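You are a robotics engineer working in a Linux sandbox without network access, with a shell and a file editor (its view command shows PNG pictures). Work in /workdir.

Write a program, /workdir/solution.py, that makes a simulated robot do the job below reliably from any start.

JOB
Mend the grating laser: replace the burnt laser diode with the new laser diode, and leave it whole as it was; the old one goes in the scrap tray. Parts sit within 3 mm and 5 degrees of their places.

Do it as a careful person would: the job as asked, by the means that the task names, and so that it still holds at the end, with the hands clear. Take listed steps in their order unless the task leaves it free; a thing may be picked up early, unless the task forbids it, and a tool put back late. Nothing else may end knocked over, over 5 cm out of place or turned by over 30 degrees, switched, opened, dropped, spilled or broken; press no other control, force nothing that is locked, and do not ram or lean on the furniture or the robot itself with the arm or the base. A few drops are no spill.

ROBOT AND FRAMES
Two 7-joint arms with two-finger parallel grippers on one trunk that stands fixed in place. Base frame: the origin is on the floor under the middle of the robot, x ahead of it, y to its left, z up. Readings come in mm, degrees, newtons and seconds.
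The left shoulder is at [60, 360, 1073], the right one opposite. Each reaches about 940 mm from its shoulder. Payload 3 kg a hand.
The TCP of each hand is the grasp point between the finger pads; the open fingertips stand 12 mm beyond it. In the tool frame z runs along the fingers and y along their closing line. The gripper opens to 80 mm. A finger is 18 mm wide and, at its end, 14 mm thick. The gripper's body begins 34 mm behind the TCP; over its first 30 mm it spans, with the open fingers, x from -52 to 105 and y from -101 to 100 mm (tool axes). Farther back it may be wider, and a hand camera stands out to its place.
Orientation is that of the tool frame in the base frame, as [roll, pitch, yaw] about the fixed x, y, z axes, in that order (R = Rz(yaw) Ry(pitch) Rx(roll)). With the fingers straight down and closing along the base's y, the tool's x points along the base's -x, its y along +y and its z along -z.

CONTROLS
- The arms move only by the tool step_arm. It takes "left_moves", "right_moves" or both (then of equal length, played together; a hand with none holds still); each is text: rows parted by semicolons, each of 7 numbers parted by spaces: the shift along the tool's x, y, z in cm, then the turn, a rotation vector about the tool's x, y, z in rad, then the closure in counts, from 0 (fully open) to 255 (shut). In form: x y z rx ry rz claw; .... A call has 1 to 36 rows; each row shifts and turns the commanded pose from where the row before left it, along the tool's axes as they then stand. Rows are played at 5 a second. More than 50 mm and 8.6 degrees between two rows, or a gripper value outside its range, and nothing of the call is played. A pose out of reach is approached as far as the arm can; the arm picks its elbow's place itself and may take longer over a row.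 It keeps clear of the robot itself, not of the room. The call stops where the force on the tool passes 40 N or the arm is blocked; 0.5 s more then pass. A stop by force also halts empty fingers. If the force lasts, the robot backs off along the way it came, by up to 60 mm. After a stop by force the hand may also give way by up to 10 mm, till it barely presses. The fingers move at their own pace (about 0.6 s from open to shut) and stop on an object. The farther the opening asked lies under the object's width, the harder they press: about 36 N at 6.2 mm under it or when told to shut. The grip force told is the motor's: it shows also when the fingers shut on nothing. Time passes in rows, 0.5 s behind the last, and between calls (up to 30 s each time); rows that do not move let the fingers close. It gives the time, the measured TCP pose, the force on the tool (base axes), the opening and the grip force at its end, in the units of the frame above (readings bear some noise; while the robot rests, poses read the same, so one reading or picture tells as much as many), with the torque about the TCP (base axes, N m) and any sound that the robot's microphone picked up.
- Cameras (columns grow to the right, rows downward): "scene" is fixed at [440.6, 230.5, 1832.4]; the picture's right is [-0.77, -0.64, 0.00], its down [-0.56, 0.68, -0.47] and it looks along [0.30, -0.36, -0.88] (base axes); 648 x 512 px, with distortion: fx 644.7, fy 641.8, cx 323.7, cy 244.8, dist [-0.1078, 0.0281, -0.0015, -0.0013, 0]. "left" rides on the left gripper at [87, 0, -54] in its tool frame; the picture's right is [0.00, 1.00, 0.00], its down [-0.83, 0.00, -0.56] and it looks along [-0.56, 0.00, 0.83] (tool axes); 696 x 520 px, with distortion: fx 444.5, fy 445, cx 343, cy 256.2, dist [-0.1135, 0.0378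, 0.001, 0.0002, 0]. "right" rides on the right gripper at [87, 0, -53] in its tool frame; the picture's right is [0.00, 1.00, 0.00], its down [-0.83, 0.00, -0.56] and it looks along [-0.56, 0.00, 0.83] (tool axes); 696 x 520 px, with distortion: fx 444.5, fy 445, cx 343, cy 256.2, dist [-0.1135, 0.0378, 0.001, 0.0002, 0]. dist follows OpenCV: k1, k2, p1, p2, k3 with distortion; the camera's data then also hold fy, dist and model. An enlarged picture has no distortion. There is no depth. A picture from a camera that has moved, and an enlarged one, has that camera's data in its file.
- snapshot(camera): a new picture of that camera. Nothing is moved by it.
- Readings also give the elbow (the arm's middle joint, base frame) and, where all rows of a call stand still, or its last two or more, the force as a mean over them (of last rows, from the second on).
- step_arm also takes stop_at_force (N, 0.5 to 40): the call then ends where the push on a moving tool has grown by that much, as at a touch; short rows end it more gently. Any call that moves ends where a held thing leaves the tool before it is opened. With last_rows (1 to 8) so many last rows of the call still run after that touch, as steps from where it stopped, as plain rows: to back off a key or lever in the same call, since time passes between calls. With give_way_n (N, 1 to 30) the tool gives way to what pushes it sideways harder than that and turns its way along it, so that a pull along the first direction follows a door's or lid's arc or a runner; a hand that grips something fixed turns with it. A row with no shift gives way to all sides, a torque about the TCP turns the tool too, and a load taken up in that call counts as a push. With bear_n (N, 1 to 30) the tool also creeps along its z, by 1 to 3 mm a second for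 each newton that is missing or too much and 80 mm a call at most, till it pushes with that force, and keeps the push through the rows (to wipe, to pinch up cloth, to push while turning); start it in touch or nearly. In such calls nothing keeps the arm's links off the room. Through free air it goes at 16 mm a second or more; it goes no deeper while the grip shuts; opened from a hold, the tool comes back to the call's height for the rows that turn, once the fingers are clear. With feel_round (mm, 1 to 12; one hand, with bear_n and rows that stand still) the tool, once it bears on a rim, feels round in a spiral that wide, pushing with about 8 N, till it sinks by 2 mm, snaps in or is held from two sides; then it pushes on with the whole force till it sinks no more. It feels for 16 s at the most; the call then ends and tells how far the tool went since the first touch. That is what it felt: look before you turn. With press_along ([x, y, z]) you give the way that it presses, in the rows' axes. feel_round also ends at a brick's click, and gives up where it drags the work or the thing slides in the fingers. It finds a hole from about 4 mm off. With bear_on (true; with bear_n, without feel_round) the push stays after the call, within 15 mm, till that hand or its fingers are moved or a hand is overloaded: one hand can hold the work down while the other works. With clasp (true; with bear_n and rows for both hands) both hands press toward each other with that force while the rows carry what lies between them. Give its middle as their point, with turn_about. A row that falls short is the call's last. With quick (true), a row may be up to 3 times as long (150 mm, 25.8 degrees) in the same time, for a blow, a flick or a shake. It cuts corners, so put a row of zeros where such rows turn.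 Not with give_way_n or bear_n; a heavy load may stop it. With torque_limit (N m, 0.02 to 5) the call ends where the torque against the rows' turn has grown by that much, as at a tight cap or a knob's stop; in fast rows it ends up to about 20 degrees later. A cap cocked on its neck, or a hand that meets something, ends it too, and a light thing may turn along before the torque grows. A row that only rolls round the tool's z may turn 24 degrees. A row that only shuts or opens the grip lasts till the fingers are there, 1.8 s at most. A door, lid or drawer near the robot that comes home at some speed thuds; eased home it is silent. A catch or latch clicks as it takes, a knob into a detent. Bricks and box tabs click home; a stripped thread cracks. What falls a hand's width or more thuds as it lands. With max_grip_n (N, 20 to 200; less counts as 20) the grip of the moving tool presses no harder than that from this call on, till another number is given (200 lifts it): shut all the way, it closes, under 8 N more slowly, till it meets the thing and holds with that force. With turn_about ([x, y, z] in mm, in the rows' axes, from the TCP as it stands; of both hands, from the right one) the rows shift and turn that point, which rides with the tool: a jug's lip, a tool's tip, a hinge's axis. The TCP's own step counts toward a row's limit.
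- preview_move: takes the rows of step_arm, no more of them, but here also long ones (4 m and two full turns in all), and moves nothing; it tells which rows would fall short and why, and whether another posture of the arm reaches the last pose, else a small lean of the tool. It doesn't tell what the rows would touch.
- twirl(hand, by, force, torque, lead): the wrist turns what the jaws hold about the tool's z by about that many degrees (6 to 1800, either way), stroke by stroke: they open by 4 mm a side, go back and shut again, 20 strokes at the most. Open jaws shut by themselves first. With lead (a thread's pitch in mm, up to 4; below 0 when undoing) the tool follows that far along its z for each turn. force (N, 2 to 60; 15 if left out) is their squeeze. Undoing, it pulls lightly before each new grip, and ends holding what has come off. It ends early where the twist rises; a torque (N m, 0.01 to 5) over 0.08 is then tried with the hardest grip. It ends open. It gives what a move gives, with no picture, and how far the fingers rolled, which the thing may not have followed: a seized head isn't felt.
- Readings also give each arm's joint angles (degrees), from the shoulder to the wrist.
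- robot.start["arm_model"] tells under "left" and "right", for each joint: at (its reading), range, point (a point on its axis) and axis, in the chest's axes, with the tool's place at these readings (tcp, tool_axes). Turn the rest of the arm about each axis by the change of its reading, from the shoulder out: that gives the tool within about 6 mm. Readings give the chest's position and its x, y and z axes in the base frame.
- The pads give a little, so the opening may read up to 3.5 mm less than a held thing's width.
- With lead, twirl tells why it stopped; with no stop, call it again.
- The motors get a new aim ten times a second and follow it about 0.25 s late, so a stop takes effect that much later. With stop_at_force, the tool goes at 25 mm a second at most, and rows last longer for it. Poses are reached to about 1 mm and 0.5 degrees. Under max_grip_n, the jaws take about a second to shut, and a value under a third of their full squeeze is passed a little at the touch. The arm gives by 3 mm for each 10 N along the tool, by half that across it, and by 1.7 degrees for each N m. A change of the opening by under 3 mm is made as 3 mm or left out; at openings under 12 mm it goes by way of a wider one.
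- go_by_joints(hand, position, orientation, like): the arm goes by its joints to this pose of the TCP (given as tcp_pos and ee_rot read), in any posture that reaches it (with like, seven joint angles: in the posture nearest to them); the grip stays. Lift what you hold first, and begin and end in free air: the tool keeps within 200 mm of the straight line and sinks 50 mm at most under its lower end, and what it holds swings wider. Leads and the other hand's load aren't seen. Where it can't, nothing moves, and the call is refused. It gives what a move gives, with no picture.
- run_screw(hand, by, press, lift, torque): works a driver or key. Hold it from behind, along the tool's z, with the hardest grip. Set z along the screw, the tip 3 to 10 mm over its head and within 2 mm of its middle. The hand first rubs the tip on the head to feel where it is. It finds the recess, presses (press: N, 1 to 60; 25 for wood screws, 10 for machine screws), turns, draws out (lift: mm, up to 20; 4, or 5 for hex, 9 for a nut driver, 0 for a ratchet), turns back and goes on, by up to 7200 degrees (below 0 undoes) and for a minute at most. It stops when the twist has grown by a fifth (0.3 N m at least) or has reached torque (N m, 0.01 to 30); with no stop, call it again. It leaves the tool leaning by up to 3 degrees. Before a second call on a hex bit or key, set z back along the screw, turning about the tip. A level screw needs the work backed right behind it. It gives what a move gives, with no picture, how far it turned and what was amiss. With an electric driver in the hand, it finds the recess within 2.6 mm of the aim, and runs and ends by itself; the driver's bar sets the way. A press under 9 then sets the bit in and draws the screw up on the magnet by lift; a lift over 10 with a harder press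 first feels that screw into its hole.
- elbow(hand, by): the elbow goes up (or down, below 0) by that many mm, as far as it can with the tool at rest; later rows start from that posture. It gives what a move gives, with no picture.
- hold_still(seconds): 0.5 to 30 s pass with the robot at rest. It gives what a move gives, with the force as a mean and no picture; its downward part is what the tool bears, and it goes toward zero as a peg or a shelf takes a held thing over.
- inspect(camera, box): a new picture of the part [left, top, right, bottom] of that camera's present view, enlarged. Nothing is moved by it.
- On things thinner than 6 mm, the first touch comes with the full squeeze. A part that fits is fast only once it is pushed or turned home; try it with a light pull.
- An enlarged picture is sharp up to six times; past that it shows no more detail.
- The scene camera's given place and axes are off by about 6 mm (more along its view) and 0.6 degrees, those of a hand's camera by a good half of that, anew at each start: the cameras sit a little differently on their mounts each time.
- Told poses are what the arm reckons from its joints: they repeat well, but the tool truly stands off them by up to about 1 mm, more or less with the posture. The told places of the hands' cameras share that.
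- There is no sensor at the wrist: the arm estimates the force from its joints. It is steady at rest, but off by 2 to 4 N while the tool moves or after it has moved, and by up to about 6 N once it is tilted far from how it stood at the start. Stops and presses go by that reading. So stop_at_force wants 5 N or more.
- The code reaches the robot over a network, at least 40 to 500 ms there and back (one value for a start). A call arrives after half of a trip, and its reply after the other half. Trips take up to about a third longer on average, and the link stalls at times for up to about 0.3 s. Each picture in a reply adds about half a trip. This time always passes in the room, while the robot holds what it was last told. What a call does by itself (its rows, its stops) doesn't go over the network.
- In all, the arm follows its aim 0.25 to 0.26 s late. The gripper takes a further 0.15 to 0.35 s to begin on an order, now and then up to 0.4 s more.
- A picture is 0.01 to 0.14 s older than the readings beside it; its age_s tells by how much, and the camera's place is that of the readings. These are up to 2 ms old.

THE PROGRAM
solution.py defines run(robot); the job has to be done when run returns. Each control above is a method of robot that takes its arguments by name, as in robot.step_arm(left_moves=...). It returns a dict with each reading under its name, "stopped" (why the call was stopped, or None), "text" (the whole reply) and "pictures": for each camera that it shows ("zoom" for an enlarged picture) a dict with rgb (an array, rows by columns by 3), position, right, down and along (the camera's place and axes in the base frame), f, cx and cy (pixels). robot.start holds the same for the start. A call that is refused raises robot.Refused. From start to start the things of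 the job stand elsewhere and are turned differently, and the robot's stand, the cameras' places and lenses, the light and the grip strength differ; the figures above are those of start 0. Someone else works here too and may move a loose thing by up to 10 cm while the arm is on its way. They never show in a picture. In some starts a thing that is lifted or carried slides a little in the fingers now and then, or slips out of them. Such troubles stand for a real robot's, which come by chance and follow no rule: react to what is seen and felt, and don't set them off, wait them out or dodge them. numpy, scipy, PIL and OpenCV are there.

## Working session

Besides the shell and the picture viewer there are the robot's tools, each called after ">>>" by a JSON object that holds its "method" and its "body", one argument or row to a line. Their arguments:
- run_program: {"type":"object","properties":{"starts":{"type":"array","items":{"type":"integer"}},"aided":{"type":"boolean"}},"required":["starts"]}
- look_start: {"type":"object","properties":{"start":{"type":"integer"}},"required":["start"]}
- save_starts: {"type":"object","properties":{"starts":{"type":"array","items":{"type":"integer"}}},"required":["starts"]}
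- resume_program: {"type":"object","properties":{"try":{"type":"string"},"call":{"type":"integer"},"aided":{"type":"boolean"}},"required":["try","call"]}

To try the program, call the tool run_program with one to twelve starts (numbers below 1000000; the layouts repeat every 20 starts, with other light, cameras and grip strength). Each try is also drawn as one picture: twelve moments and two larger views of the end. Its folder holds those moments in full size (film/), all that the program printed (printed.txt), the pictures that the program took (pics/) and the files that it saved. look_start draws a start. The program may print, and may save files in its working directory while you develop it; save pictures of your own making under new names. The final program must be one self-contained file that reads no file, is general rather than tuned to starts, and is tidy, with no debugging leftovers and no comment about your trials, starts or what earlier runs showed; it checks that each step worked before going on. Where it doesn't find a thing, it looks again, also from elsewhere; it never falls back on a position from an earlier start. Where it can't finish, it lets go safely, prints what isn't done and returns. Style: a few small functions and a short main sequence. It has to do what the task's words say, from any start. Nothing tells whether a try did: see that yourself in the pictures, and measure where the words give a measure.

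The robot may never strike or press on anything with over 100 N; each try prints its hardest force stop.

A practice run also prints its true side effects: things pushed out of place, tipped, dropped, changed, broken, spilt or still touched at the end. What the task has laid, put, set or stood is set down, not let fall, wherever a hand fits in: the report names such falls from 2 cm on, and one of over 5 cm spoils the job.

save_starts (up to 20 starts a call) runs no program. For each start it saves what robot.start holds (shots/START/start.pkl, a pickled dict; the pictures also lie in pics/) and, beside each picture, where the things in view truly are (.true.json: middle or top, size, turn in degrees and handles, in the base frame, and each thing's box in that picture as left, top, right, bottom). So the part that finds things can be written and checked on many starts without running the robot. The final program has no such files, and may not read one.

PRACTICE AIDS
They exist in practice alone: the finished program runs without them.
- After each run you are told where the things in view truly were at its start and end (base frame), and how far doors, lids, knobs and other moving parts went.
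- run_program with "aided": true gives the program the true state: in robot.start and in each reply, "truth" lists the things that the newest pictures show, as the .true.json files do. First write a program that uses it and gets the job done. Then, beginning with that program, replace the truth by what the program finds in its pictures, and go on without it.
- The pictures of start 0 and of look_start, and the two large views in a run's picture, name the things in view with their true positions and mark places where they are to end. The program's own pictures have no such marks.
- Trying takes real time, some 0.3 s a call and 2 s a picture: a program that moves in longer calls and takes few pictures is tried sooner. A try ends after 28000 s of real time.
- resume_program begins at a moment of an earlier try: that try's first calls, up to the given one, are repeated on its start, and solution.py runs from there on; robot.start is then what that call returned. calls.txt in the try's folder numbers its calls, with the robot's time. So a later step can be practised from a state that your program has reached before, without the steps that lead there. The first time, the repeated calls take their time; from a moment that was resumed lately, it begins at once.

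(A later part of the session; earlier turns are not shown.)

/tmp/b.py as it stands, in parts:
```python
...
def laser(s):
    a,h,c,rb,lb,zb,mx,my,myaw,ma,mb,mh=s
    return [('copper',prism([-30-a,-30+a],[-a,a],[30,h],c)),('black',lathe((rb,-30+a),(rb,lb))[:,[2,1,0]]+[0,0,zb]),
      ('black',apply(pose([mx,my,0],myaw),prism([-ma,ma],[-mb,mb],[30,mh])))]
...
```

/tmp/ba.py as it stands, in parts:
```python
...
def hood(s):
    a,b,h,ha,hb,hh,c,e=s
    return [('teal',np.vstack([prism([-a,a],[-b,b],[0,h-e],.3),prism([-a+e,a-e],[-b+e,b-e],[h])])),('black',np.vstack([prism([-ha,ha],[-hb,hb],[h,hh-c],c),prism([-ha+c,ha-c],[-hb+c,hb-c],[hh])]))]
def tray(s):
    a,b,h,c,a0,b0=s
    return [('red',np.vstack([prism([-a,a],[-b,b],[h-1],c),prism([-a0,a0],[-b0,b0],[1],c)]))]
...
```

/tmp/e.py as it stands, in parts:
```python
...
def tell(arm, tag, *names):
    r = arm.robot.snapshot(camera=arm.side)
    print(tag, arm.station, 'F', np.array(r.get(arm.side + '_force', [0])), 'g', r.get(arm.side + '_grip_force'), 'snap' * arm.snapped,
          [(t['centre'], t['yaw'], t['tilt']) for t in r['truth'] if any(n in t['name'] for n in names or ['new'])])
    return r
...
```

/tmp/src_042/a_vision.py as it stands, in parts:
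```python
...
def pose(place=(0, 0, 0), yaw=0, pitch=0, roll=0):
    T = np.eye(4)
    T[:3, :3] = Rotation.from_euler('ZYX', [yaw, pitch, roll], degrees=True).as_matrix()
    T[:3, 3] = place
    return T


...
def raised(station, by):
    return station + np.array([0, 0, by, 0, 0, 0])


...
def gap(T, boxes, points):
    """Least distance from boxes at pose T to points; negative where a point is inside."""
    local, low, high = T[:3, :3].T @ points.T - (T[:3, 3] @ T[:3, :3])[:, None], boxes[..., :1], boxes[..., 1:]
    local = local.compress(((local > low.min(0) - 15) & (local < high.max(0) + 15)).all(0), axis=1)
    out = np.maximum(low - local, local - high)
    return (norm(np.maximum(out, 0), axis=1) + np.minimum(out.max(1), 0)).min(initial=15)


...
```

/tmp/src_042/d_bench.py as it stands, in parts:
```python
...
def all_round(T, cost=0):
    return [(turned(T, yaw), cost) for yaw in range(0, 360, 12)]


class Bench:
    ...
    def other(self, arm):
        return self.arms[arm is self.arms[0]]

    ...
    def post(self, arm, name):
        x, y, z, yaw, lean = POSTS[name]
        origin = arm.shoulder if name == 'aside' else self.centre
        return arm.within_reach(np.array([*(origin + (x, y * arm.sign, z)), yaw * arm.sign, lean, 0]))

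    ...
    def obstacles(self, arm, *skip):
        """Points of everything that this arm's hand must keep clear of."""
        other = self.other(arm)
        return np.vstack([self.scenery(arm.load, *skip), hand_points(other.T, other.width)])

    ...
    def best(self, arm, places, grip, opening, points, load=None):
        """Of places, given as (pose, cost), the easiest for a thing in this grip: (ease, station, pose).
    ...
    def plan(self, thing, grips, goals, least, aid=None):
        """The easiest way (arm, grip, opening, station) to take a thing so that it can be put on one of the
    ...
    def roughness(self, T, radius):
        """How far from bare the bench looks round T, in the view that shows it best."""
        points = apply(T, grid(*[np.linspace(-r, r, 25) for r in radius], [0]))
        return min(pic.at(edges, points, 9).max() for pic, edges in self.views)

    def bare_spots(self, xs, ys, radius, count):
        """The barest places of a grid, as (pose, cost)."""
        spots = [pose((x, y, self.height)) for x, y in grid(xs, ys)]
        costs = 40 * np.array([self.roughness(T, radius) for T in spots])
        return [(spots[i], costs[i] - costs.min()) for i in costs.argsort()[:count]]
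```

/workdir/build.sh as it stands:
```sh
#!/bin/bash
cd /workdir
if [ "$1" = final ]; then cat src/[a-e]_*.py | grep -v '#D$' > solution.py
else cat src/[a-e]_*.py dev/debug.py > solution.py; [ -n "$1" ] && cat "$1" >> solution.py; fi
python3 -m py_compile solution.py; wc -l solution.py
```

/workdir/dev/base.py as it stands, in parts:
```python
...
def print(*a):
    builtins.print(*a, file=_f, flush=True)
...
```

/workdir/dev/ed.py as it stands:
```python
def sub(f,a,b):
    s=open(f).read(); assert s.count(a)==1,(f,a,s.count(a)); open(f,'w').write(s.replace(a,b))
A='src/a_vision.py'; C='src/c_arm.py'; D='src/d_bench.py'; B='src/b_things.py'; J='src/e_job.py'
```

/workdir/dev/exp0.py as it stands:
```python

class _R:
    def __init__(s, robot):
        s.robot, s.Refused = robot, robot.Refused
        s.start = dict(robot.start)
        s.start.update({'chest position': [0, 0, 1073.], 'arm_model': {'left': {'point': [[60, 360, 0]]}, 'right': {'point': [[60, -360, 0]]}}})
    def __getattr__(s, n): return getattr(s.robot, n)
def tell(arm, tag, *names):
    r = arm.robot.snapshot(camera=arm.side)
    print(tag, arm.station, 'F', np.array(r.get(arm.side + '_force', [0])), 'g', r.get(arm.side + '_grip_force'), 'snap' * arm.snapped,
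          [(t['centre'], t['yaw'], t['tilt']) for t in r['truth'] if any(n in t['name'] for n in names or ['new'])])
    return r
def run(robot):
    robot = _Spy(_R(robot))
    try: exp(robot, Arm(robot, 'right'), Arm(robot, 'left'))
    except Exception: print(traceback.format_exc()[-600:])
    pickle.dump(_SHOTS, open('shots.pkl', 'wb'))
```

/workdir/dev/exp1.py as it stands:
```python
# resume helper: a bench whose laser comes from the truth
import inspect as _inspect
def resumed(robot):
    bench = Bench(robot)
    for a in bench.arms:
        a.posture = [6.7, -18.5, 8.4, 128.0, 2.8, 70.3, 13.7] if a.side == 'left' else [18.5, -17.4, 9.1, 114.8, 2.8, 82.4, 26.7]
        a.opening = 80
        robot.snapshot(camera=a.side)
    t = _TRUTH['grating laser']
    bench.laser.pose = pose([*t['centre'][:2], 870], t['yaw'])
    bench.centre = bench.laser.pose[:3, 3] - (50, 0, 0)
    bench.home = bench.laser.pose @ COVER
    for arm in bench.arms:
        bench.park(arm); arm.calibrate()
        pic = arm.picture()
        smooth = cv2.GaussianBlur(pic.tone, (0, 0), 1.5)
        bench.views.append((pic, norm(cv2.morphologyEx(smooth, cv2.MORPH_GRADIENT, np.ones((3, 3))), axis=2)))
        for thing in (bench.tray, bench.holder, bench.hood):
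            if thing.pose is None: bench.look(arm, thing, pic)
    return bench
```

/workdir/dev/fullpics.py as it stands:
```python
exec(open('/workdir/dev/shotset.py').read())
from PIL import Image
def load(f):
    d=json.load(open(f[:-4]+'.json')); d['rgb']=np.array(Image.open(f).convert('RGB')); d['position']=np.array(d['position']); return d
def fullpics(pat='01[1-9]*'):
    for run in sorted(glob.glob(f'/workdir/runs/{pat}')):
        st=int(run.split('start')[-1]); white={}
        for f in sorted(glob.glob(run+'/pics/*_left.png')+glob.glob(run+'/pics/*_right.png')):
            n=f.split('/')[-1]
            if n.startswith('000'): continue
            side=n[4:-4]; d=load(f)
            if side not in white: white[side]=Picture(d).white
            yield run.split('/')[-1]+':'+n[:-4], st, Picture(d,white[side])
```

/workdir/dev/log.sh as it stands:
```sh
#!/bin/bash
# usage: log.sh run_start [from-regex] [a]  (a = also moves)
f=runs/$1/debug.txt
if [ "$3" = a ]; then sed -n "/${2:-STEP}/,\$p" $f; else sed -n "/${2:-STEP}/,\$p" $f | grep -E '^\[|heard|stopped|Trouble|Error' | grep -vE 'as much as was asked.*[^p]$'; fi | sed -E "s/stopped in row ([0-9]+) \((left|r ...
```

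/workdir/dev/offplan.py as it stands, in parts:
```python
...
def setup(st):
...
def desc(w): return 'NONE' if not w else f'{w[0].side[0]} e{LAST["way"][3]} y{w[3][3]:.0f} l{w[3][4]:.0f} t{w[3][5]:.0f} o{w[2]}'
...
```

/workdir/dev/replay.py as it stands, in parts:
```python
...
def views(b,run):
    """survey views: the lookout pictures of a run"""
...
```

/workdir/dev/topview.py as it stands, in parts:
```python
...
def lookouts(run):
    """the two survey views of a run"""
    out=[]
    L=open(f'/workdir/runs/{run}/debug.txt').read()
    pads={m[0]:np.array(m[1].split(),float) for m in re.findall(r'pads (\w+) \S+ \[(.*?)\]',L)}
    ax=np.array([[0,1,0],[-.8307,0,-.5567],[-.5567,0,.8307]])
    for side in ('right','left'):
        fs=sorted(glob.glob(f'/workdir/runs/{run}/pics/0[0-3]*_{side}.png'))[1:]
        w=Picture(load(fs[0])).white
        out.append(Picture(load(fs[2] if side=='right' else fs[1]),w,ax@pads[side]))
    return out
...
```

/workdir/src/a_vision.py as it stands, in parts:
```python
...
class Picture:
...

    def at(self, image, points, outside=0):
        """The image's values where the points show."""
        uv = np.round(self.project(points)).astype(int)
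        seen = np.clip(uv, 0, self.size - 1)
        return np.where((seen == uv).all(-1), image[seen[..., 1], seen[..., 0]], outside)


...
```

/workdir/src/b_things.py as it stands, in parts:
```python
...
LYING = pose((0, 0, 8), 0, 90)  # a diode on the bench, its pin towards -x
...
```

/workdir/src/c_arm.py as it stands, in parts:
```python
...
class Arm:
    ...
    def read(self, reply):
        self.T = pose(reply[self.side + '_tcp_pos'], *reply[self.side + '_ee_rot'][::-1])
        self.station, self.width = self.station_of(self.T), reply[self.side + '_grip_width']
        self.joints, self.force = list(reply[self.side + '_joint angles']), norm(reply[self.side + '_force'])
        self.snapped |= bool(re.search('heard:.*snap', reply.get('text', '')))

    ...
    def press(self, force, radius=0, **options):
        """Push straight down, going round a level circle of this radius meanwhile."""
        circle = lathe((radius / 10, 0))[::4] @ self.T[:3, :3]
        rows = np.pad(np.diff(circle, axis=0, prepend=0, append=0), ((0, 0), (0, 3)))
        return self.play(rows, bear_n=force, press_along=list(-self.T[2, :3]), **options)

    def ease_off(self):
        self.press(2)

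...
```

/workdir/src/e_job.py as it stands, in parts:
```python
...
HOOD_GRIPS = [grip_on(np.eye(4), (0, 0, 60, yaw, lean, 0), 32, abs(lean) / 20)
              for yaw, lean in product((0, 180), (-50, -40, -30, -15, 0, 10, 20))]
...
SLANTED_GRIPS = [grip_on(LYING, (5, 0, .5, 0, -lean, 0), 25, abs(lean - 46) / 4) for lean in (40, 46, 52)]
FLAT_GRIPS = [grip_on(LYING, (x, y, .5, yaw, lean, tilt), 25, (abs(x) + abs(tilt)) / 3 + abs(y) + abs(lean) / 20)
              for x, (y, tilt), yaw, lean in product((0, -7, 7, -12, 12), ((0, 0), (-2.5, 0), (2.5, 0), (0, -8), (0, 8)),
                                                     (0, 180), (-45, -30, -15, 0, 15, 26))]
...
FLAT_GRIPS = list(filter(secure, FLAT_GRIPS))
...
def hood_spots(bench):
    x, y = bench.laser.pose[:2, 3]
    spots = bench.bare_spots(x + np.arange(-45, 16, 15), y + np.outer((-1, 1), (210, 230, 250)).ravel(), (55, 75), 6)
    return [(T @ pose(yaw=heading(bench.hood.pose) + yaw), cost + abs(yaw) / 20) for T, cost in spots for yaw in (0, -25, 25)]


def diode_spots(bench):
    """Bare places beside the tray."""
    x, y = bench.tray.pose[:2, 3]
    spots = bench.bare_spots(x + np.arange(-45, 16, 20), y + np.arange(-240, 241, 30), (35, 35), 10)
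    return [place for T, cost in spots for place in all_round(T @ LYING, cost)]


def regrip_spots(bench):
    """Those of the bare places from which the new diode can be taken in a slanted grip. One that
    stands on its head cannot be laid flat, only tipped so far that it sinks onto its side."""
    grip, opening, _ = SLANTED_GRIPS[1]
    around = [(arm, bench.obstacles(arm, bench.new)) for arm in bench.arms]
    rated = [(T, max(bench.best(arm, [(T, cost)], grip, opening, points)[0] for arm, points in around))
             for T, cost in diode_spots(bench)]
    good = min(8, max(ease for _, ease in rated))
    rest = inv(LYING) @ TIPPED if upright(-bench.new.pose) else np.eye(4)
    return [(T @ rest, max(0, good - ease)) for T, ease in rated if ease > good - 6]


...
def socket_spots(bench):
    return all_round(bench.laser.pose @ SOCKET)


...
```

```bash
cd /workdir && cat dev/offplan.py; sed -n 1,60p dev/mcpick.py
```

```text
exec(open('/workdir/dev/vis.py').read())
np.set_printoptions(precision=0)
VERB[0]=False
def place(arm,st,w=80):
    arm.station=np.array(st,float); arm.T=tool(st); arm.width=w
def setup(st):
    rb=Fake(st); b=Bench(rb); Tr=truth(st); P=lambda n,z:pose([*Tr[n]['centre'][:2],z],Tr[n]['yaw']) if n in Tr else None
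    b.laser.pose=P('grating laser',870); b.hood.pose=b.laser.pose@pose((0,0,24)); b.tray.pose=P('scrap tray',870); b.holder.pose=P('diode holder',870)
    b.centre=b.laser.pose[:3,3]-(50,0,0)
    for a in b.arms: place(a,b.post(a,'lookout'))
    ly=b.laser.pose[1,3]
    b.roughness=lambda T,r: 0.02 if T[1,3]<ly-100 else .3
    if 'ball driver' in Tr:
        b.clutter=apply(P('ball driver',870),shell([[(-85,-15),(-11,11),(20,24)]]))
    return b,Tr
LAST={}
def note(*a,shot=None): LAST[a[0]]=a
def desc(w): return 'NONE' if not w else f'{w[0].side[0]} e{LAST["way"][3]} y{w[3][3]:.0f} l{w[3][4]:.0f} t{w[3][5]:.0f} o{w[2]}'
def check(b,D,tag):
    t=time.time()
    spots=hood_spots(b); w=b.plan(b.hood,HOOD_GRIPS,spots,-9); out=f'{tag:2} hood {desc(w)}'
    b.hood.pose=b.best(w[0],spots,w[1],30,b.obstacles(w[0],b.hood),b.hood)[2] if w else spots[0][0]
    b.burnt.pose=b.laser.pose@SOCKET
    places={arm:hold_spots(b,b.other(arm)) for arm in b.arms}
    w=b.plan(b.burnt,SLANTED_GRIPS,tray_spots(b),-9,lambda arm,st: best_hold(b,arm,st,places[arm])[0])
    if w:
        e,h=best_hold(b,w[0],w[3],places[w[0]])
        pts=np.vstack([hand_points(tool(raised(w[3],z)),15) for z in range(-12,31,6)])
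        out+=f' | burnt {desc(w)} hold e{e:.1f} y{h[3]:.0f} l{h[4]:.0f} {apply(inv(b.laser.pose),h[:3])[:2]} gap {gap(tool(h),np.vstack([HAND,fingers(0)]),pts):.0f} {time.time()-t:.0f}s'
    else: out+=f' | NO PULL {[len(p) for p in places.values()]}'
    b.burnt.pose=None
    for T in D:
        b.new.pose=T; w=b.plan(b.new,SLANTED_GRIPS,socket_spots(b),4)
        if w: out+=f' | direct {desc(w)}'
        else:
            sp=regrip_spots(b); w=b.plan(b.new,FLAT_GRIPS,sp,-9); out+=f' | stage {desc(w)}'
    print(out,f'{time.time()-t:.0f}s',flush=True)
if __name__=='__main__':
  for st in map(int,sys.argv[1:]) if sys.argv[1:] else range(20):
    b,Tr=setup(st); d=Tr['new laser diode']
    D=[pose([*d['centre'][:2],870],d['yaw']+e)@LYING@pose((0,0,5)) for e in (90,-90)]; b.new.pose=D[0]
    check(b,D,st)
src=open('/workdir/dev/offplan.py').read(); exec(src[:src.index("if __name__")])
for a in sys.argv[1:]:
    st=int(a); b,Tr=setup(st%20); d=Tr['new laser diode']; t=time.time()
    b.hood.pose=pose([b.laser.pose[0,3]-30,b.laser.pose[1,3]-220,870],heading(b.laser.pose))
    b.new.pose=pose([*d['centre'][:2],870],d['yaw']-90)@LYING@pose((0,0,5))
    w=b.plan(b.new,SLANTED_GRIPS,socket_spots(b),4); k='direct'
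    if not w: w=b.plan(b.new,FLAT_GRIPS,regrip_spots(b),-9); k='stage'
    if not w: print(st,'NONE'); continue
    T=tool(w[3]); pts=b.scenery(b.new); F=T@w[1]
    print(st,k,desc(w),'facing %.0f'%apart(F,b.new.pose)[1],'tcp',apply(inv(F),T[:3,3])[1:],'fingergap %.1f handgap %.1f slack %.0f'%(gap(T,fingers(w[2]),pts),gap(T,HAND,pts),w[0].slack(w[3])),'%.0fs'%(time.time()-t),flush=True)
```

```bash
cd /workdir && cp -r src /tmp/src_047 && export OMP_NUM_THREADS=1 OPENBLAS_NUM_THREADS=1 && python3 - <<'EOF'
exec(open('dev/ed.py').read())
sub(J,'''    """Bare places beside the tray."""
    x, y = bench.tray.pose[:2, 3]
    spots = bench.bare_spots(x + np.arange(-45, 16, 20), y + np.arange(-240, 241, 30), (35, 35), 10)
    return [place for T, cost in spots for place in all_round(T @ LYING, cost)]
''','''    """Bare places beside the tray. The side where the bench looks more broken costs extra: the way
    there may lead over a gap."""
    x, y = bench.tray.pose[:2, 3]
    sides = sorted((-1, 1), key=lambda side: bench.roughness(pose((x, y + 160 * side, bench.height)), (20, 90)))
    return [place for side, extra in zip(sides, (0, 9))
            for T, cost in bench.bare_spots(x + np.arange(-45, 16, 20), y + side * np.arange(90, 241, 30), (35, 35), 7)
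            for place in all_round(T @ LYING, cost + extra)]
''')
sub(J,'''    rated = [(T, max(bench.best(arm, [(T, cost)], grip, opening, points)[0] for arm, points in around))
             for T, cost in diode_spots(bench)]
    good = min(8, max(ease for _, ease in rated))
''','''    rated = [(T, cost, max(bench.best(arm, [(T, 0)], grip, opening, points)[0] for arm, points in around))
             for T, cost in diode_spots(bench)]
    good = min(8, max(ease for _, _, ease in rated))
''')
sub(J,'''    return [(T @ rest, max(0, good - ease)) for T, ease in rated if ease > good - 6]
''','''    return [(T @ rest, cost + max(0, good - ease)) for T, cost, ease in rated if ease > good - 6]
''')
EOF
cat > dev/regrip.py <<'EOF'
import os
src=open('/workdir/dev/topview.py').read(); exec(src[:src.index("if __name__")])
src=open('/workdir/dev/offplan.py').read(); exec(src[src.index('VERB'):src.index("if __name__")])
np.set_printoptions(precision=0)
for run in sys.argv[1:]:
    st=int(run.split('start')[-1]); b,Tr=setup(st%20); del b.roughness; t=time.time()
    L=open(f'/workdir/runs/{run}/debug.txt').read()
    for pic in lookouts(run):
        smooth=cv2.GaussianBlur(pic.tone,(0,0),1.5); b.views.append((pic,norm(cv2.morphologyEx(smooth,cv2.MORPH_GRADIENT,np.ones((3,3))),axis=2)))
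    sp=hood_spots(b); w=b.plan(b.hood,HOOD_GRIPS,sp,-9); b.hood.pose=b.best(w[0],sp,w[1],30,b.obstacles(w[0],b.hood),b.hood)[2]
    m=[x for x in re.findall(r'look \w+ new diode (\S+) (\S+) \[(.*?)\] yaw \S+ z \[(.*?)\]',L) if float(x[1])>.8][0]
    z=eval(m[3]); b.new.pose=pose([*np.array(m[2].split(),float)[:2],878],np.degrees(np.arctan2(z[1],z[0])),90)
    x,y=b.tray.pose[:2,3]
    out=f'{st:3} rough R/L '+'/'.join('%.2f'%b.roughness(pose((x,y+160*s,870)),(20,90)) for s in (-1,1))+f' diode {b.new.pose[:2,3]}'
    w=b.plan(b.new,SLANTED_GRIPS,socket_spots(b),4)
    if w: print(out,'direct',desc(w)); continue
    sp=regrip_spots(b); w=b.plan(b.new,FLAT_GRIPS,sp,-9)
    if not w: print(out,'NONE'); continue
    out+=' '+desc(w); arm=w[0]; place(b.other(arm),b.post(b.other(arm),'aside')); place(arm,raised(w[3],20),15)
    e,stn,goal=b.best(arm,sp,w[1],w[2]-1,b.obstacles(arm,b.new),b.new)
    out+=f' -> {goal[:2,3]-(x,y)} e{e:.1f} turn {stn[3]-w[3][3]:.0f}'
    b.new.pose=goal; place(arm,raised(stn,45),25); w=b.plan(b.new,SLANTED_GRIPS,socket_spots(b),-9)
    print(out,'then',desc(w),'%.0fs'%(time.time()-t),flush=True)
EOF
(python3 dev/regrip.py 047_start120 047_start121 047_start142 047_start123 047_start124 047_start125 047_start126 047_start127 047_start128 047_start129 > /tmp/o1 2>&1 & python3 dev/regrip.py 047_start130 047_start131 042_start112 042_start113 042_start54 032_start115 042_start56 042_start117 042_start138 042_start119 > /tmp/o2 2>&1; wait); cat /tmp/o1 /tmp/o2
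```

```text
120 rough R/L 0.11/0.36 diode [844.  84.] l e1.1 y-187 l-20 t0 o44 -> [ -25. -150.] e10.6 turn 49 then r e6.0 y132 l-40 t0 o25 1s
121 rough R/L 0.02/0.48 diode [662.  -3.] r e10.4 y-36 l-0 t0 o25 -> [ -25. -150.] e12.7 turn 132 then r e9.6 y96 l-40 t0 o25 3s
142 rough R/L 0.29/0.35 diode [670. -56.] r e8.2 y174 l0 t-0 o44 -> [ -25. -180.] e12.9 turn -156 then r e9.5 y108 l-40 t0 o25 2s
123 rough R/L 0.27/0.36 diode [570.  80.] direct l e9.1 y-151 l-40 t0 o25
124 rough R/L 0.04/0.58 diode [669.  88.] r e7.4 y128 l-0 t-0 o44 -> [  -5. -150.] e12.7 turn -86 then r e9.4 y132 l-40 t0 o25 3s
125 rough R/L 0.23/0.47 diode [676.  -3.] r e9.5 y8 l15 t0 o25 -> [ -45. -120.] e12.6 turn 100 then r e6.3 y108 l-40 t0 o25 4s
126 rough R/L 0.24/0.69 diode [803.  20.] l e-4.6 y16 l15 t0 o25 -> [-25. -90.] e10.7 turn -52 then r e8.5 y-36 l-40 t0 o25 3s
127 rough R/L 0.05/0.47 diode [890. -68.] r e-6.9 y209 l-27 t-0 o44 -> [  -5. -180.] e12.7 turn -179 then r e5.4 y120 l-40 t0 o25 1s
128 rough R/L 0.32/0.43 diode [772. 152.] l e6.8 y-32 l15 t0 o25 -> [ -25. -120.] e10.3 turn -136 then l e9.4 y-168 l-40 t0 o25 1s
129 rough R/L 0.30/0.54 diode [706. 150.] l e8.9 y-54 l-0 t0 o25 -> [ -45. -120.] e11.5 turn 30 then r e8.2 y-24 l-40 t0 o25 1s
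130 rough R/L 0.27/0.40 diode [674. 145.] l e8.5 y-173 l0 t0 o25 -> [ -25. -150.] e11.1 turn 89 then r e8.2 y96 l-40 t0 o25 3s
131 rough R/L 0.04/0.56 diode [656.  26.] r e8.3 y-22 l-0 t0 o44 -> [ -25. -210.] e13.2 turn -8 then r e9.5 y60 l-40 t0 o25 2s
112 rough R/L 0.25/0.47 diode [659. -89.] r e6.8 y-19 l-0 t0 o44 -> [ -25. -150.] e13.3 turn 1 then r e7.1 y87 l-40 t0 o25 2s
113 rough R/L 0.31/0.59 diode [613. 120.] l e1.5 y-45 l15 t0 o44 -> [ -45. -120.] e10.2 turn -117 then r e6.2 y108 l-40 t0 o25 2s
 54 rough R/L 0.03/0.71 diode [652.  95.] r e9.6 y7 l0 t0 o25 -> [  -5. -210.] e12.5 turn -67 then r e9.5 y120 l-40 t0 o25 2s
115 rough R/L 0.25/0.58 diode [696.   5.] r e7.4 y10 l-0 t0 o25 -> [  15. -180.] e12.9 turn 122 then r e9.6 y132 l-40 t0 o25 3s
 56 rough R/L 0.25/0.41 diode [690.  91.] direct l e1.6 y35 l-40 t-0 o25
117 rough R/L 0.29/0.84 diode [569.  39.] r e2.6 y98 l-0 t-0 o25 -> [ -25. -180.] e11.4 turn -158 then r e7.2 y120 l-40 t0 o25 2s
138 rough R/L 0.27/0.65 diode [645. -75.] r e5.0 y111 l-0 t0 o44 -> [ -25. -150.] e13.2 turn 27 then r e9.5 y48 l-40 t0 o25 2s
119 rough R/L 0.02/0.40 diode [654. 169.] l e9.8 y-11 l0 t0 o25 -> [ -25. -150.] e12.6 turn -49 then r e7.1 y120 l-40 t0 o25 2s
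```

```bash
cd /workdir && export OMP_NUM_THREADS=1 OPENBLAS_NUM_THREADS=1 && for s in 120 126 127 128 142; do grep -E "way new diode" runs/047_start$s/debug.txt | cut -c1-100 | head -3; done; for s in 113 117; do grep -E "way new diode" runs/042_start$s/debug.txt | cut -c1-100 | head -2; done; sed -i 's/np.linspace(-r, r, 25) for r in radius/np.arange(-r, r + 1, 2.5) for r in radius/' src/d_bench.py; (python3 dev/regrip.py 047_start120 047_start121 047_start142 047_start123 047_start124 047_start125 047_start126 047_start127 047_start128 047_start129 > /tmp/o1 2>&1 & python3 dev/regrip.py 047_start130 047_start131 042_start112 042_start113 042_start54 032_start115 042_start56 042_start117 042_start138 042_start119 > /tmp/o2 2>&1; wait); cat /tmp/o1 /tmp/o2 | cut -c1-24 | tr '\n' ';'
```

```text
[107] way new diode left 2.1 [ 842.2   78.4  884.8 -187.   -20.     0.1] 44 10 
[111] way new diode left 4.9 [ 841.1   77.1  885.7 -187.1  -20.     0.1] 44 11 
[127] way new diode right 8.2 [ 606.9 -151.8  886.   132.2  -40.     0. ] 25 15 
[102] way new diode left -4.6 [789.8  20.2 886.5   0.9   0.2  -8. ] 25 73 
[106] way new diode left -2.2 [790.2  20.  886.2   0.8   0.5  -7.9] 25 73 
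[122] way new diode left 9.5 [ 577.   162.6  885.9 -132.   -40.     0. ] 25 8 
[103] way new diode right -5.2 [893.3 -66.5 886.6 209.  -27.   -0.3] 44 1 
[107] way new diode right -2.1 [891.4 -64.6 886.3 208.5 -26.9  -0.3] 44 1 
[123] way new diode left 4.6 [ 652.7  104.   885.7 -111.   -40.    -0. ] 25 5 
[103] way new diode left 8.6 [772.3 153.4 886.9 -16.8  -0.1  -8. ] 25 248 
[107] way new diode left 10.6 [772.2 153.9 886.8 -16.8   0.2  -7.9] 25 251 
[131] way new diode left 7.0 [691.2 130.3 884.9  15.7  15.   -0.9] 44 163 
[107] way new diode right 8.8 [673.1 -50.2 881.8  -6.    0.    0.1] 44 631 
[111] way new diode right 8.9 [ 665.7 -114.8  881.4  -17.3   -0.    -0.5] 44 292 
[115] way new diode right 11.0 [ 664.6 -113.2  883.   -16.8    0.     0. ] 44 352 
[105] way new diode left 4.3 [618.  119.3 882.4 -44.2  -0.    0. ] 44 216 
[111] way new diode left 6.5 [617.8 120.6 882.6 -44.2  -0.    0. ] 44 216 
[109] way new diode left 4.6 [569.7  28.3 882.7 -81.6  -0.    0. ] 25 152 
[115] way new diode left 6.8 [570.6  27.9 882.4 -81.6  -0.    0. ] 25 114 
120 rough R/L 0.12/0.44 ;121 rough R/L 0.02/0.48 ;142 rough R/L 0.29/0.41 ;123 rough R/L 0.31/0.38 ;124 rough R/L 0.04/0.54 ;125 rough R/L 0.25/0.47 ;126 rough R/L 0.25/0.76 ;127 rough R/L 0.05/0.47 ;128 rough R/L 0.31/0.43 ;129 rough R/L 0.27/0.55 ;130 rough R/L 0.27/0.42 ;131 rough R/L 0.04/0.61 ;112 rough R/L 0.24/0.47 ;113 rough R/L 0.31/0.63 ; 54 rough R/L 0.03/0.71 ;115 rough R/L 0.25/0.57 ; 56 rough R/L 0.26/0.43 ;117 rough R/L 0.29/0.85 ;138 rough R/L 0.29/0.68 ;119 rough R/L 0.02/0.40 ;
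```

```bash
cd /workdir && export OMP_NUM_THREADS=1 OPENBLAS_NUM_THREADS=1 && python3 - <<'EOF'
exec(open('dev/ed.py').read())
sub(A,'''    def at(self, image, points, outside=0):''','''    def roughness(self):
        """An image that is high at edges and in dark places."""
        smooth = cv2.GaussianBlur(self.tone, (0, 0), 1.5)
        edges = norm(cv2.morphologyEx(smooth, cv2.MORPH_GRADIENT, np.ones((3, 3))), axis=2)
        return edges + np.maximum(self.white[2] - smooth[..., 2] - .25, 0)

    def at(self, image, points, outside=0):''')
sub(J,'''        smooth = cv2.GaussianBlur(pic.tone, (0, 0), 1.5)
        bench.views.append((pic, norm(cv2.morphologyEx(smooth, cv2.MORPH_GRADIENT, np.ones((3, 3))), axis=2)))
''','''        bench.views.append((pic, pic.roughness()))
''')
sub(D,'return min(pic.at(edges, points, 9).max() for pic, edges in self.views)','return min(pic.at(image, points, 9).max() for pic, image in self.views)')
sub('dev/regrip.py',"smooth=cv2.GaussianBlur(pic.tone,(0,0),1.5); b.views.append((pic,norm(cv2.morphologyEx(smooth,cv2.MORPH_GRADIENT,np.ones((3,3))),axis=2)))","b.views.append((pic,pic.roughness()))")
sub('dev/regrip.py',"+f' diode {b.new.pose[:2,3]}'","+f' hood {(b.hood.pose-b.laser.pose)[:2,3]}'")
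sub('dev/exp1.py','''        smooth = cv2.GaussianBlur(pic.tone, (0, 0), 1.5)
        bench.views.append((pic, norm(cv2.morphologyEx(smooth, cv2.MORPH_GRADIENT, np.ones((3, 3))), axis=2)))
''','''        bench.views.append((pic, pic.roughness()))
''')
EOF
(python3 dev/regrip.py 047_start120 047_start121 047_start142 047_start123 047_start124 047_start125 047_start126 047_start127 047_start128 047_start129 032_start109 032_start122 032_start114 032_start116 > /tmp/o1 2>&1 & python3 dev/regrip.py 047_start130 047_start131 042_start112 042_start113 042_start54 032_start115 042_start56 042_start117 042_start138 042_start119 042_start110 042_start111 042_start47 > /tmp/o2 2>&1; wait); cat /tmp/o1 /tmp/o2
```

```text
120 rough R/L 0.12/1.01 hood [ -15. -230.] l e1.1 y-187 l-20 t0 o44 -> [ -25. -150.] e10.6 turn 49 then r e6.0 y132 l-40 t0 o25 2s
121 rough R/L 0.02/0.99 hood [ -45. -210.] r e10.4 y-36 l-0 t0 o25 -> [ -25. -150.] e12.6 turn 156 then r e9.6 y120 l-40 t0 o25 1s
142 rough R/L 0.29/0.94 hood [ -15. -230.] r e8.2 y-6 l-0 t0 o44 -> [ -25. -180.] e13.0 turn 12 then r e6.1 y-69 l-40 t0 o25 1s
123 rough R/L 0.31/0.99 hood [ -30. -230.] direct l e9.1 y-151 l-40 t0 o25
124 rough R/L 0.04/1.31 hood [ -45. -230.] r e7.4 y128 l-0 t-0 o44 -> [  -5. -180.] e12.8 turn -110 then r e9.5 y108 l-40 t0 o25 2s
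125 rough R/L 0.25/1.18 hood [  15. -210.] r e9.5 y8 l15 t0 o25 -> [ -45. -210.] e12.8 turn 64 then r e9.6 y72 l-40 t0 o25 2s
126 rough R/L 0.25/0.93 hood [ -15. -230.] l e-4.6 y16 l15 t0 o25 -> [-45. -90.] e10.6 turn -52 then r e8.5 y-36 l-40 t0 o25 2s
127 rough R/L 0.05/0.90 hood [   0. -230.] r e-6.9 y209 l-27 t-0 o44 -> [  -5. -210.] e12.6 turn -179 then r e5.4 y120 l-46 t0 o25 1s
128 rough R/L 0.31/0.90 hood [   0. -230.] l e6.8 y-32 l15 t0 o25 -> [ -25. -120.] e10.3 turn -136 then l e9.4 y-168 l-40 t0 o25 2s
129 rough R/L 0.27/0.83 hood [   0. -230.] l e8.9 y-54 l-0 t0 o25 -> [ -45. -120.] e11.5 turn 30 then r e8.2 y-24 l-40 t0 o25 1s
109 rough R/L 0.29/0.99 hood [ -45. -230.] l e6.3 y-55 l-0 t0 o25 -> [  -5. -120.] e8.9 turn -113 then l e8.9 y-168 l-40 t0 o25 2s
122 rough R/L 0.28/1.14 hood [ -45. -210.] r e8.2 y-6 l-0 t0 o44 -> [ -45. -180.] e12.9 turn 156 then r e7.2 y75 l-40 t0 o25 2s
114 rough R/L 0.05/1.56 hood [ -45. -230.] r e9.6 y188 l-0 t0 o25 -> [ -25. -150.] e12.9 turn -68 then r e9.6 y120 l-40 t0 o25 2s
116 rough R/L 0.29/1.00 hood [ -30. -230.] direct l e1.2 y65 l-40 t0 o25
130 rough R/L 0.27/1.06 hood [ -45. -230.] l e8.5 y-173 l0 t0 o25 -> [ -25. -150.] e11.2 turn 77 then r e8.2 y84 l-40 t0 o25 2s
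131 rough R/L 0.04/1.36 hood [ -45. -230.] r e8.3 y-22 l-0 t0 o44 -> [ -25. -210.] e13.2 turn -8 then r e9.5 y60 l-40 t0 o25 1s
112 rough R/L 0.24/1.19 hood [ -15. -230.] r e6.8 y-19 l-0 t0 o44 -> [ -25. -210.] e13.2 turn 13 then r e9.4 y84 l-40 t0 o25 1s
113 rough R/L 0.31/1.12 hood [  15. -230.] l e1.5 y-45 l15 t0 o44 -> [  15. -120.] e12.2 turn 3 then l e9.8 y-132 l-40 t0 o25 2s
 54 rough R/L 0.03/1.58 hood [   0. -230.] r e9.6 y7 l0 t0 o25 -> [  -5. -210.] e12.7 turn 113 then r e9.5 y-60 l-40 t0 o25 3s
115 rough R/L 0.25/1.10 hood [   0. -230.] r e7.4 y10 l-0 t0 o25 -> [  15. -150.] e12.0 turn 110 then r e9.7 y120 l-40 t0 o25 3s
 56 rough R/L 0.26/1.13 hood [ -30. -230.] direct l e1.6 y35 l-40 t-0 o25
117 rough R/L 0.29/1.33 hood [ -45. -210.] r e2.6 y98 l-0 t-0 o25 -> [ -25. -180.] e11.6 turn -158 then r e7.2 y120 l-40 t0 o25 2s
138 rough R/L 0.29/1.33 hood [ -45. -250.] r e3.0 y111 l-0 t0 o44 -> [ -25. -240.] e8.9 turn -129 then r e1.6 y-108 l-46 t0 o25 3s
119 rough R/L 0.02/1.10 hood [   0. -250.] l e9.7 y-11 l0 t0 o25 -> [ -25. -150.] e12.5 turn -49 then r e7.1 y120 l-40 t0 o25 3s
110 rough R/L 0.23/1.16 hood [ -45. -230.] l e8.7 y-173 l0 t0 o25 -> [ -25. -150.] e11.3 turn 77 then r e8.2 y84 l-40 t0 o25 2s
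111 rough R/L 0.04/1.31 hood [ -45. -230.] r e8.3 y-22 l-0 t-0 o44 -> [ -25. -180.] e13.3 turn -8 then r e9.5 y60 l-40 t0 o25 2s
 47 rough R/L 0.04/1.01 hood [ -15. -250.] r e-7.4 y208 l-27 t-0 o44 -> [  -5. -150.] e12.6 turn -202 then r e5.5 y96 l-40 t0 o25 1s
```

```bash
cd /workdir && W=180 dev/log.sh 047_start128 "STEP fit" a | grep -vE "in socket" | grep -vE "look \w+ (laser|scrap|diode holder)" | grep -B12 -A6 -m1 "TROUBLE" | cut -c1-180; echo ======; W=180 dev/log.sh 047_start120 "STEP close" | grep -vE "in socket" | cut -c1-150 | head -50
```

```text
[106] look left new diode 1.00 0.99 [772.3 153.9 878.6] yaw -16.8 z [0.957, -0.29, 0.004] ERR [-0.5 0.4 0.6] ty 73.0 tilt 90 s31
[107] way new diode left 10.6 [772.2 153.9 886.8 -16.8 0.2 -7.9] 25 251 
 <108> l t 191.8 n 1 [772.5 153.7 947. ] [-172. -0.1 163.3] F [1.2 -0.7 -0.7] w 25.0 J [32 46 -26 73 28 68 -15] 
 <109> l t 193.3 n 4 [771.9 153.7 911. ] [-171.9 0.4 163.3] F [0.9 2. 0.4] w 25.0 J [33 48 -26 75 31 64 -17] 
 <110> l t 195.9 n 10 [773.1 153.9 886.4] [-171.9 0.1 163. ] F [1.4 0.6 0.2] w 25.0 J [32 50 -25 74 31 62 -18] sf7 
 <111> l t 197.2 n 1 [773.2 153.9 886.5] [-171.9 0.1 163. ] F [1.4 0.5 0.2] w 21.8 J [32 50 -25 74 31 62 -18] 
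 <112> l t 198.6 n 1 [773.2 153.9 886.6] [-171.9 0.1 163. ] F [1.4 0.5 0.1] w 18.7 J [32 50 -25 74 31 62 -18] 
 <113> l t 199.9 n 1 [773.2 153.9 886.5] [-171.9 0.1 163. ] F [1.4 0.5 0.1] w 14.8 J [32 50 -25 74 31 62 -18] 
 <114> l t 201.2 n 1 [773.2 153.9 886.5] [-171.9 0.1 163. ] F [1.4 0.5 0.1] w 0.0 J [32 50 -25 74 31 62 -18] 
[114] take new diode short -0.4 width 0.0 
 <115> l t 202.4 n 1 [773.2 153.9 886.6] [-171.9 0.1 163. ] F [1.4 0.5 0.1] w 10.1 J [32 50 -25 74 31 62 -18] 
 <116> l t 204.4 n 7 [772.7 154.2 931.2] [-172. 0.1 163. ] F [2.2 0.6 -0.1] w 10.1 J [32 47 -26 74 29 66 -16] 
[116] TROUBLE the fingers missed the new diode 
 <117> l t 205.7 n 3 [772.7 154.2 931.1] [-172. 0.1 163. ] F [2.3 0.6 0. ] w 10.1 J [32 47 -26 74 29 66 -16] 
 <118> l t 211.1 n 20 [500.1 234.6 1202.7] [180. 8. 138.] F [-0.4 0.3 -0.1] w 80.0 J [48 -27 -28 125 -10 72 -17] 
[118] STEP fit_new_diode 1 
 <119> r t 215.2 n 17 [501. -224.8 1202.7] [179.8 8.2 -138.4] F [-0.5 -0.1 1.1] w 80.0 J [19 -23 -3 125 3 71 -26] 
[122] look right new diode NOT SEEN s33
[123] look right new diode 0.45 0.74 [696.2 122.5 880.8] yaw -67.6 z [0.381, -0.925, 0.014] ERR [3.3 -2.9 2.8] ty 23.0 tilt 90 s34
======
[157] STEP close_laser 0 
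[161] look right hood 0.93 0.74 [750.7 -180.8 871.2] yaw 108.2 z [0.007, -0.001, 1.0] ERR [-0. 1.2 0.7] ty -72.0 s40
[163] look right laser 0.85 0.80 [754.4 32.2 869.8] yaw -72.5 ERR [1.4 3.2 -0.2] ty -72.0 s41
[166] way hood right 3.9 [751.2 -180.9 945.1 18.1 14.6 0.2] 66 26 
[168] look right hood 0.85 0.85 [750.6 -182.8 870. ] yaw 108.3 z [0.01, 0.003, 1.0] ERR [-0. -0.7 -0.5] ty -72.0 s42
[171] way hood right 6.5 [751.3 -182.6 943.9 18.3 14.4 0. ] 66 26 
[178] take hood short 0.2 width 51.8 
[179] carry hood 13.3 [751.9 28.3 967.6 18. 15. 0. ] 
 <180> r t 381.5 n 15 [750.8 -167.9 1024.5] [-180. 14.7 -161.7] F [-0.2 -1.7 0.8] w 0.0 J [-5 26 23 96 -13 46 5] stopped in row 4 (right hand): the he
[180] TROUBLE the hood left the fingers 
[182] STEP close_laser 1 
[184] look right hood 0.93 0.77 [747.5 -171.2 871.4] yaw -70.9 z [0.008, -0.001, 1.0] ERR [-1.2 1.7 0.9] ty -71.0 s43
[186] look right laser 0.86 0.80 [753.7 32.1 869.9] yaw -72.5 ERR [0.7 3.1 -0.1] ty -72.0 s44
[190] look left laser 0.63 0.59 [753.1 29.7 869.8] yaw -72.3 ERR [0.1 0.7 -0.2] ty -72.0 s45
[194] way hood right 3.1 [748.1 -171.3 945.4 19. 14.6 0.2] 66 26 
[198] look right hood 0.79 0.81 [748.3 -173.1 869.9] yaw 109.2 z [0.008, 0.002, 1.0] ERR [-0.3 -0. -0.6] ty -71.0 s46
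[201] way hood right 6.6 [748.9 -173. 943.8 19.2 14.5 0. ] 66 26 
[208] take hood short 0.2 width 51.8 
[209] carry hood 13.3 [753.3 29.7 967.5 17.7 15. 0. ] 
[211] grip hood 0.47 [-0.6 -1.3 -0.2] yaw -0.3 z [0.001, 0.017, 1.0] ERR [0.7 -0.6 -1.3] ty -73.0 s47
[213] sink hood short 8.6 [0.7 -0.5 8.6 -0.1 0.2 -0.2] 
 <214> r t 462.1 n 9 [752.9 28.6 971.5] [179.9 14.7 -162.2] F [-0.7 -0.1 -1.2] w 51.8 J [20 44 15 73 -17 50 20] {'bear_n': 10, 'feel_round': 4} stoppe
[215] felt [-0.1 -1.7 3.8 -0.2 0.7 0. ] 
[215] TROUBLE the hood does not go down 
[216] carry hood 13.3 [753.1 -179.8 945.1 19.4 14. 0.1] 
[218] grip hood 0.53 [-0.2 1.7 -5.9] yaw -0.1 z [0.011, -0.006, 1.0] ERR [-0.1 -0.8 0.1] ty -71.0 tilt 1 s48
[220] lay hood short 1.0 
[224] STEP close_laser 2 
[226] look right hood 0.94 0.76 [752.6 -179.2 871.4] yaw 109.9 z [0.008, -0.001, 1.0] ERR [-0.1 1.8 0.9] ty -70.0 s49
[228] look right laser 0.83 0.80 [753.7 31.8 870.4] yaw -72.6 ERR [0.7 2.8 0.4] ty -72.0 s50
[232] look left laser 0.62 0.62 [753.3 29.7 869.6] yaw -72.3 ERR [0.3 0.7 -0.4] ty -72.0 s51
[236] way hood right 3.1 [753.2 -179.2 945.3 19.9 14.6 0.2] 66 25 
[241] look right hood 0.85 0.81 [753.2 -180.8 869.8] yaw 110.0 z [0.007, 0.002, 1.0] ERR [0.5 0.2 -0.7] ty -70.0 s52
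[244] way hood right 6.5 [753.7 -180.7 943.7 20. 14.6 0. ] 66 25 
[251] take hood short 1.2 width 51.8 
[252] carry hood 13.3 [753.6 29.8 968.3 17.7 15. 0. ] 
[254] grip hood 0.47 [0.1 -0.8 -0.3] yaw -0.2 z [0.0, 0.014, 1.0] ERR [0.6 -0.1 -0.7] ty -73.0 s53
[256] sink hood short 2.9 [0.4 -0.7 2.9 -0.1 -0.3 -0.1] 
[258] felt [-2.9 -2.5 1.4 0.7 0.4 -0.1] 
[261] look right hood 0.83 0.82 [750.7 27.5 893.4] yaw 108.4 z [0.009, 0.002, 1.0] ERR [0. -0.5 -0.1] ty -72.0 s54
[261] closed [-1.3 3.2 0.1] yaw 0.7 z [-0.001, -0.009, 1.0] 
[261] STEP regroup 0 
```

```bash
cd /workdir && grep -E "<21[3-5]>" runs/047_start120/debug.txt | cut -c1-420; cat > /tmp/e1.py <<'EOF'
def exp(robot, r, l):
    r.opening = 0
    tell(r, 'start', 'hood', 'grating')
    for i in range(2):
        print(r.press(10, feel_round=4)['stopped'])
        r.ease_off()
        tell(r, 'felt', 'hood', 'grating')
EOF
cat dev/exp0.py /tmp/e1.py > /tmp/e.py; ./build.sh /tmp/e.py
```

```text
    <213> r t 459.4 n 26 [753.8  29.7 976.3] [-179.9   14.2 -162.1] F [-1.1  0.  -2.6] w 51.8 J [ 20  45  15  71 -17  52  20] {'stop_at_force': 6} stopped in row 23 (right hand): the force on the tool changed by as much as was asked; the commanded pose now lies on the row's line, as far along as the tool got
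    <214> r t 462.1 n 9 [752.9  28.6 971.5] [ 179.9   14.7 -162.2] F [-0.7 -0.1 -1.2] w 51.8 J [ 20  44  15  73 -17  50  20] {'bear_n': 10, 'feel_round': 4} stopped in row 9 (right hand): it sank and bears again, or is held from two sides; the commanded pose is now the measured one
    <215> r t 464.8 n 9 [753.   28.5 971.5] [ 179.9   14.7 -162.2] F [-0.8 -0.1 -1.5] w 51.8 J [ 20  44  15  73 -17  50  20] {'bear_n': 2} 
1336 solution.py
```

>>> {"method": "resume_program", "body": {
  "try": "047_start120",
  "call": 215,
  "aided": true
}}

```text
start 120: the program ran to its end; ended at 493 s after 7 calls; force stops 0; side effects: ecdl hood is still touched; picture: runs/048_start120/film.png
truly, at the start (base frame, mm): grating laser middle [753.0, 29.0, 895.0], turned -72.0 degrees; laser hood middle [752.0, 28.0, 932.0], turned -72.0 degrees; new laser diode middle [842.0, 77.0, 878.0], turned 173.0 degrees; ecdl scrap top [635.0, -4.0, 874.0], turned 178.0 degrees; ball driver middle [697.0, 313.0, 881.0], turned 80.0 degrees; diode holder middle [640.0, 118.0, 879.0], turned -90.0 degrees; white lint-free cloth middle [782.0, -198.0, 871.0], its own corners [[665.0, -329.0, 874.0], [904.0, -317.0, 871.0], [894.0, -75.0, 871.0], [655.0, -87.0, 871.0]], 100% lying open; scrap tray middle [635.0, -4.0, 881.0], turned 178.0 degrees; laser leaflet middle [1028.0, -130.0, 1003.0], turned -89.0 degrees
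truly, at the end (base frame, mm): grating laser middle [752.0, 29.0, 895.0], turned -74.0 degrees; laser hood middle [751.0, 28.0, 933.0], turned -74.0 degrees; new laser diode middle [744.0, 58.0, 924.0], turned -180.0 degrees; ecdl scrap top [635.0, -4.0, 874.0], turned 178.0 degrees; scrap tray middle [635.0, -4.0, 881.0], turned 178.0 degrees; diode holder middle [640.0, 118.0, 879.0], turned -90.0 degrees; white lint-free cloth middle [782.0, -198.0, 871.0], its own corners [[665.0, -329.0, 874.0], [904.0, -317.0, 871.0], [894.0, -75.0, 871.0], [655.0, -87.0, 871.0]], 100% lying open; ball driver middle [697.0, 313.0, 881.0], turned 80.0 degrees; top tool cabinet drawer middle [782.0, -140.0, 744.0], slid to 0.0 (shut 0.0, open 445.0); laser leaflet middle [1028.0, -130.0, 1003.0], turned -89.0 degrees; cap middle [1020.0, 300.0, 999.0], turned 0.0 degrees; lab bottle middle [1020.0, 300.0, 938.0], turned 0.0 degrees; second tool cabinet drawer middle [782.0, -140.0, 609.0], slid to 0.0 (shut 0.0, open 445.0)
truly, parts that move: top tool cabinet drawer slides from 0 (shut) to 445 (open) mm: 0 at the start, 0 to 0 on the way, 0 at the end; second tool cabinet drawer slides from 0 (shut) to 445 (open) mm: 0 at the start, 0 to 0 on the way, 0 at the end; third tool cabinet drawer slides from 0 (shut) to 445 (open) mm: 0 at the start, 0 to 0 on the way, 0 at the end
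start [753.   28.4 971.5  17.8  14.7   0.1] F [0] g None  [([753.0, 29.0, 895.0], -72.0, 0), ([752.0, 29.0, 933.0], -72.0, 0)]
stopped in row 9 (right hand): it sank and bears again, or is held from two sides; the commanded pose is now the measured one
felt [751.3  27.  971.4  17.9  15.6   0.1] F [0] g None  [([753.0, 29.0, 895.0], -72.0, 0), ([751.0, 27.0, 933.0], -72.0, 0)]
None
felt [751.5  28.1 969.9  15.6  15.9  -0. ] F [0] g None  [([752.0, 29.0, 895.0], -74.0, 0), ([751.0, 28.0, 933.0], -74.0, 0)]
```

```bash
cd /workdir && ./build.sh
```

```text
1312 solution.py
```

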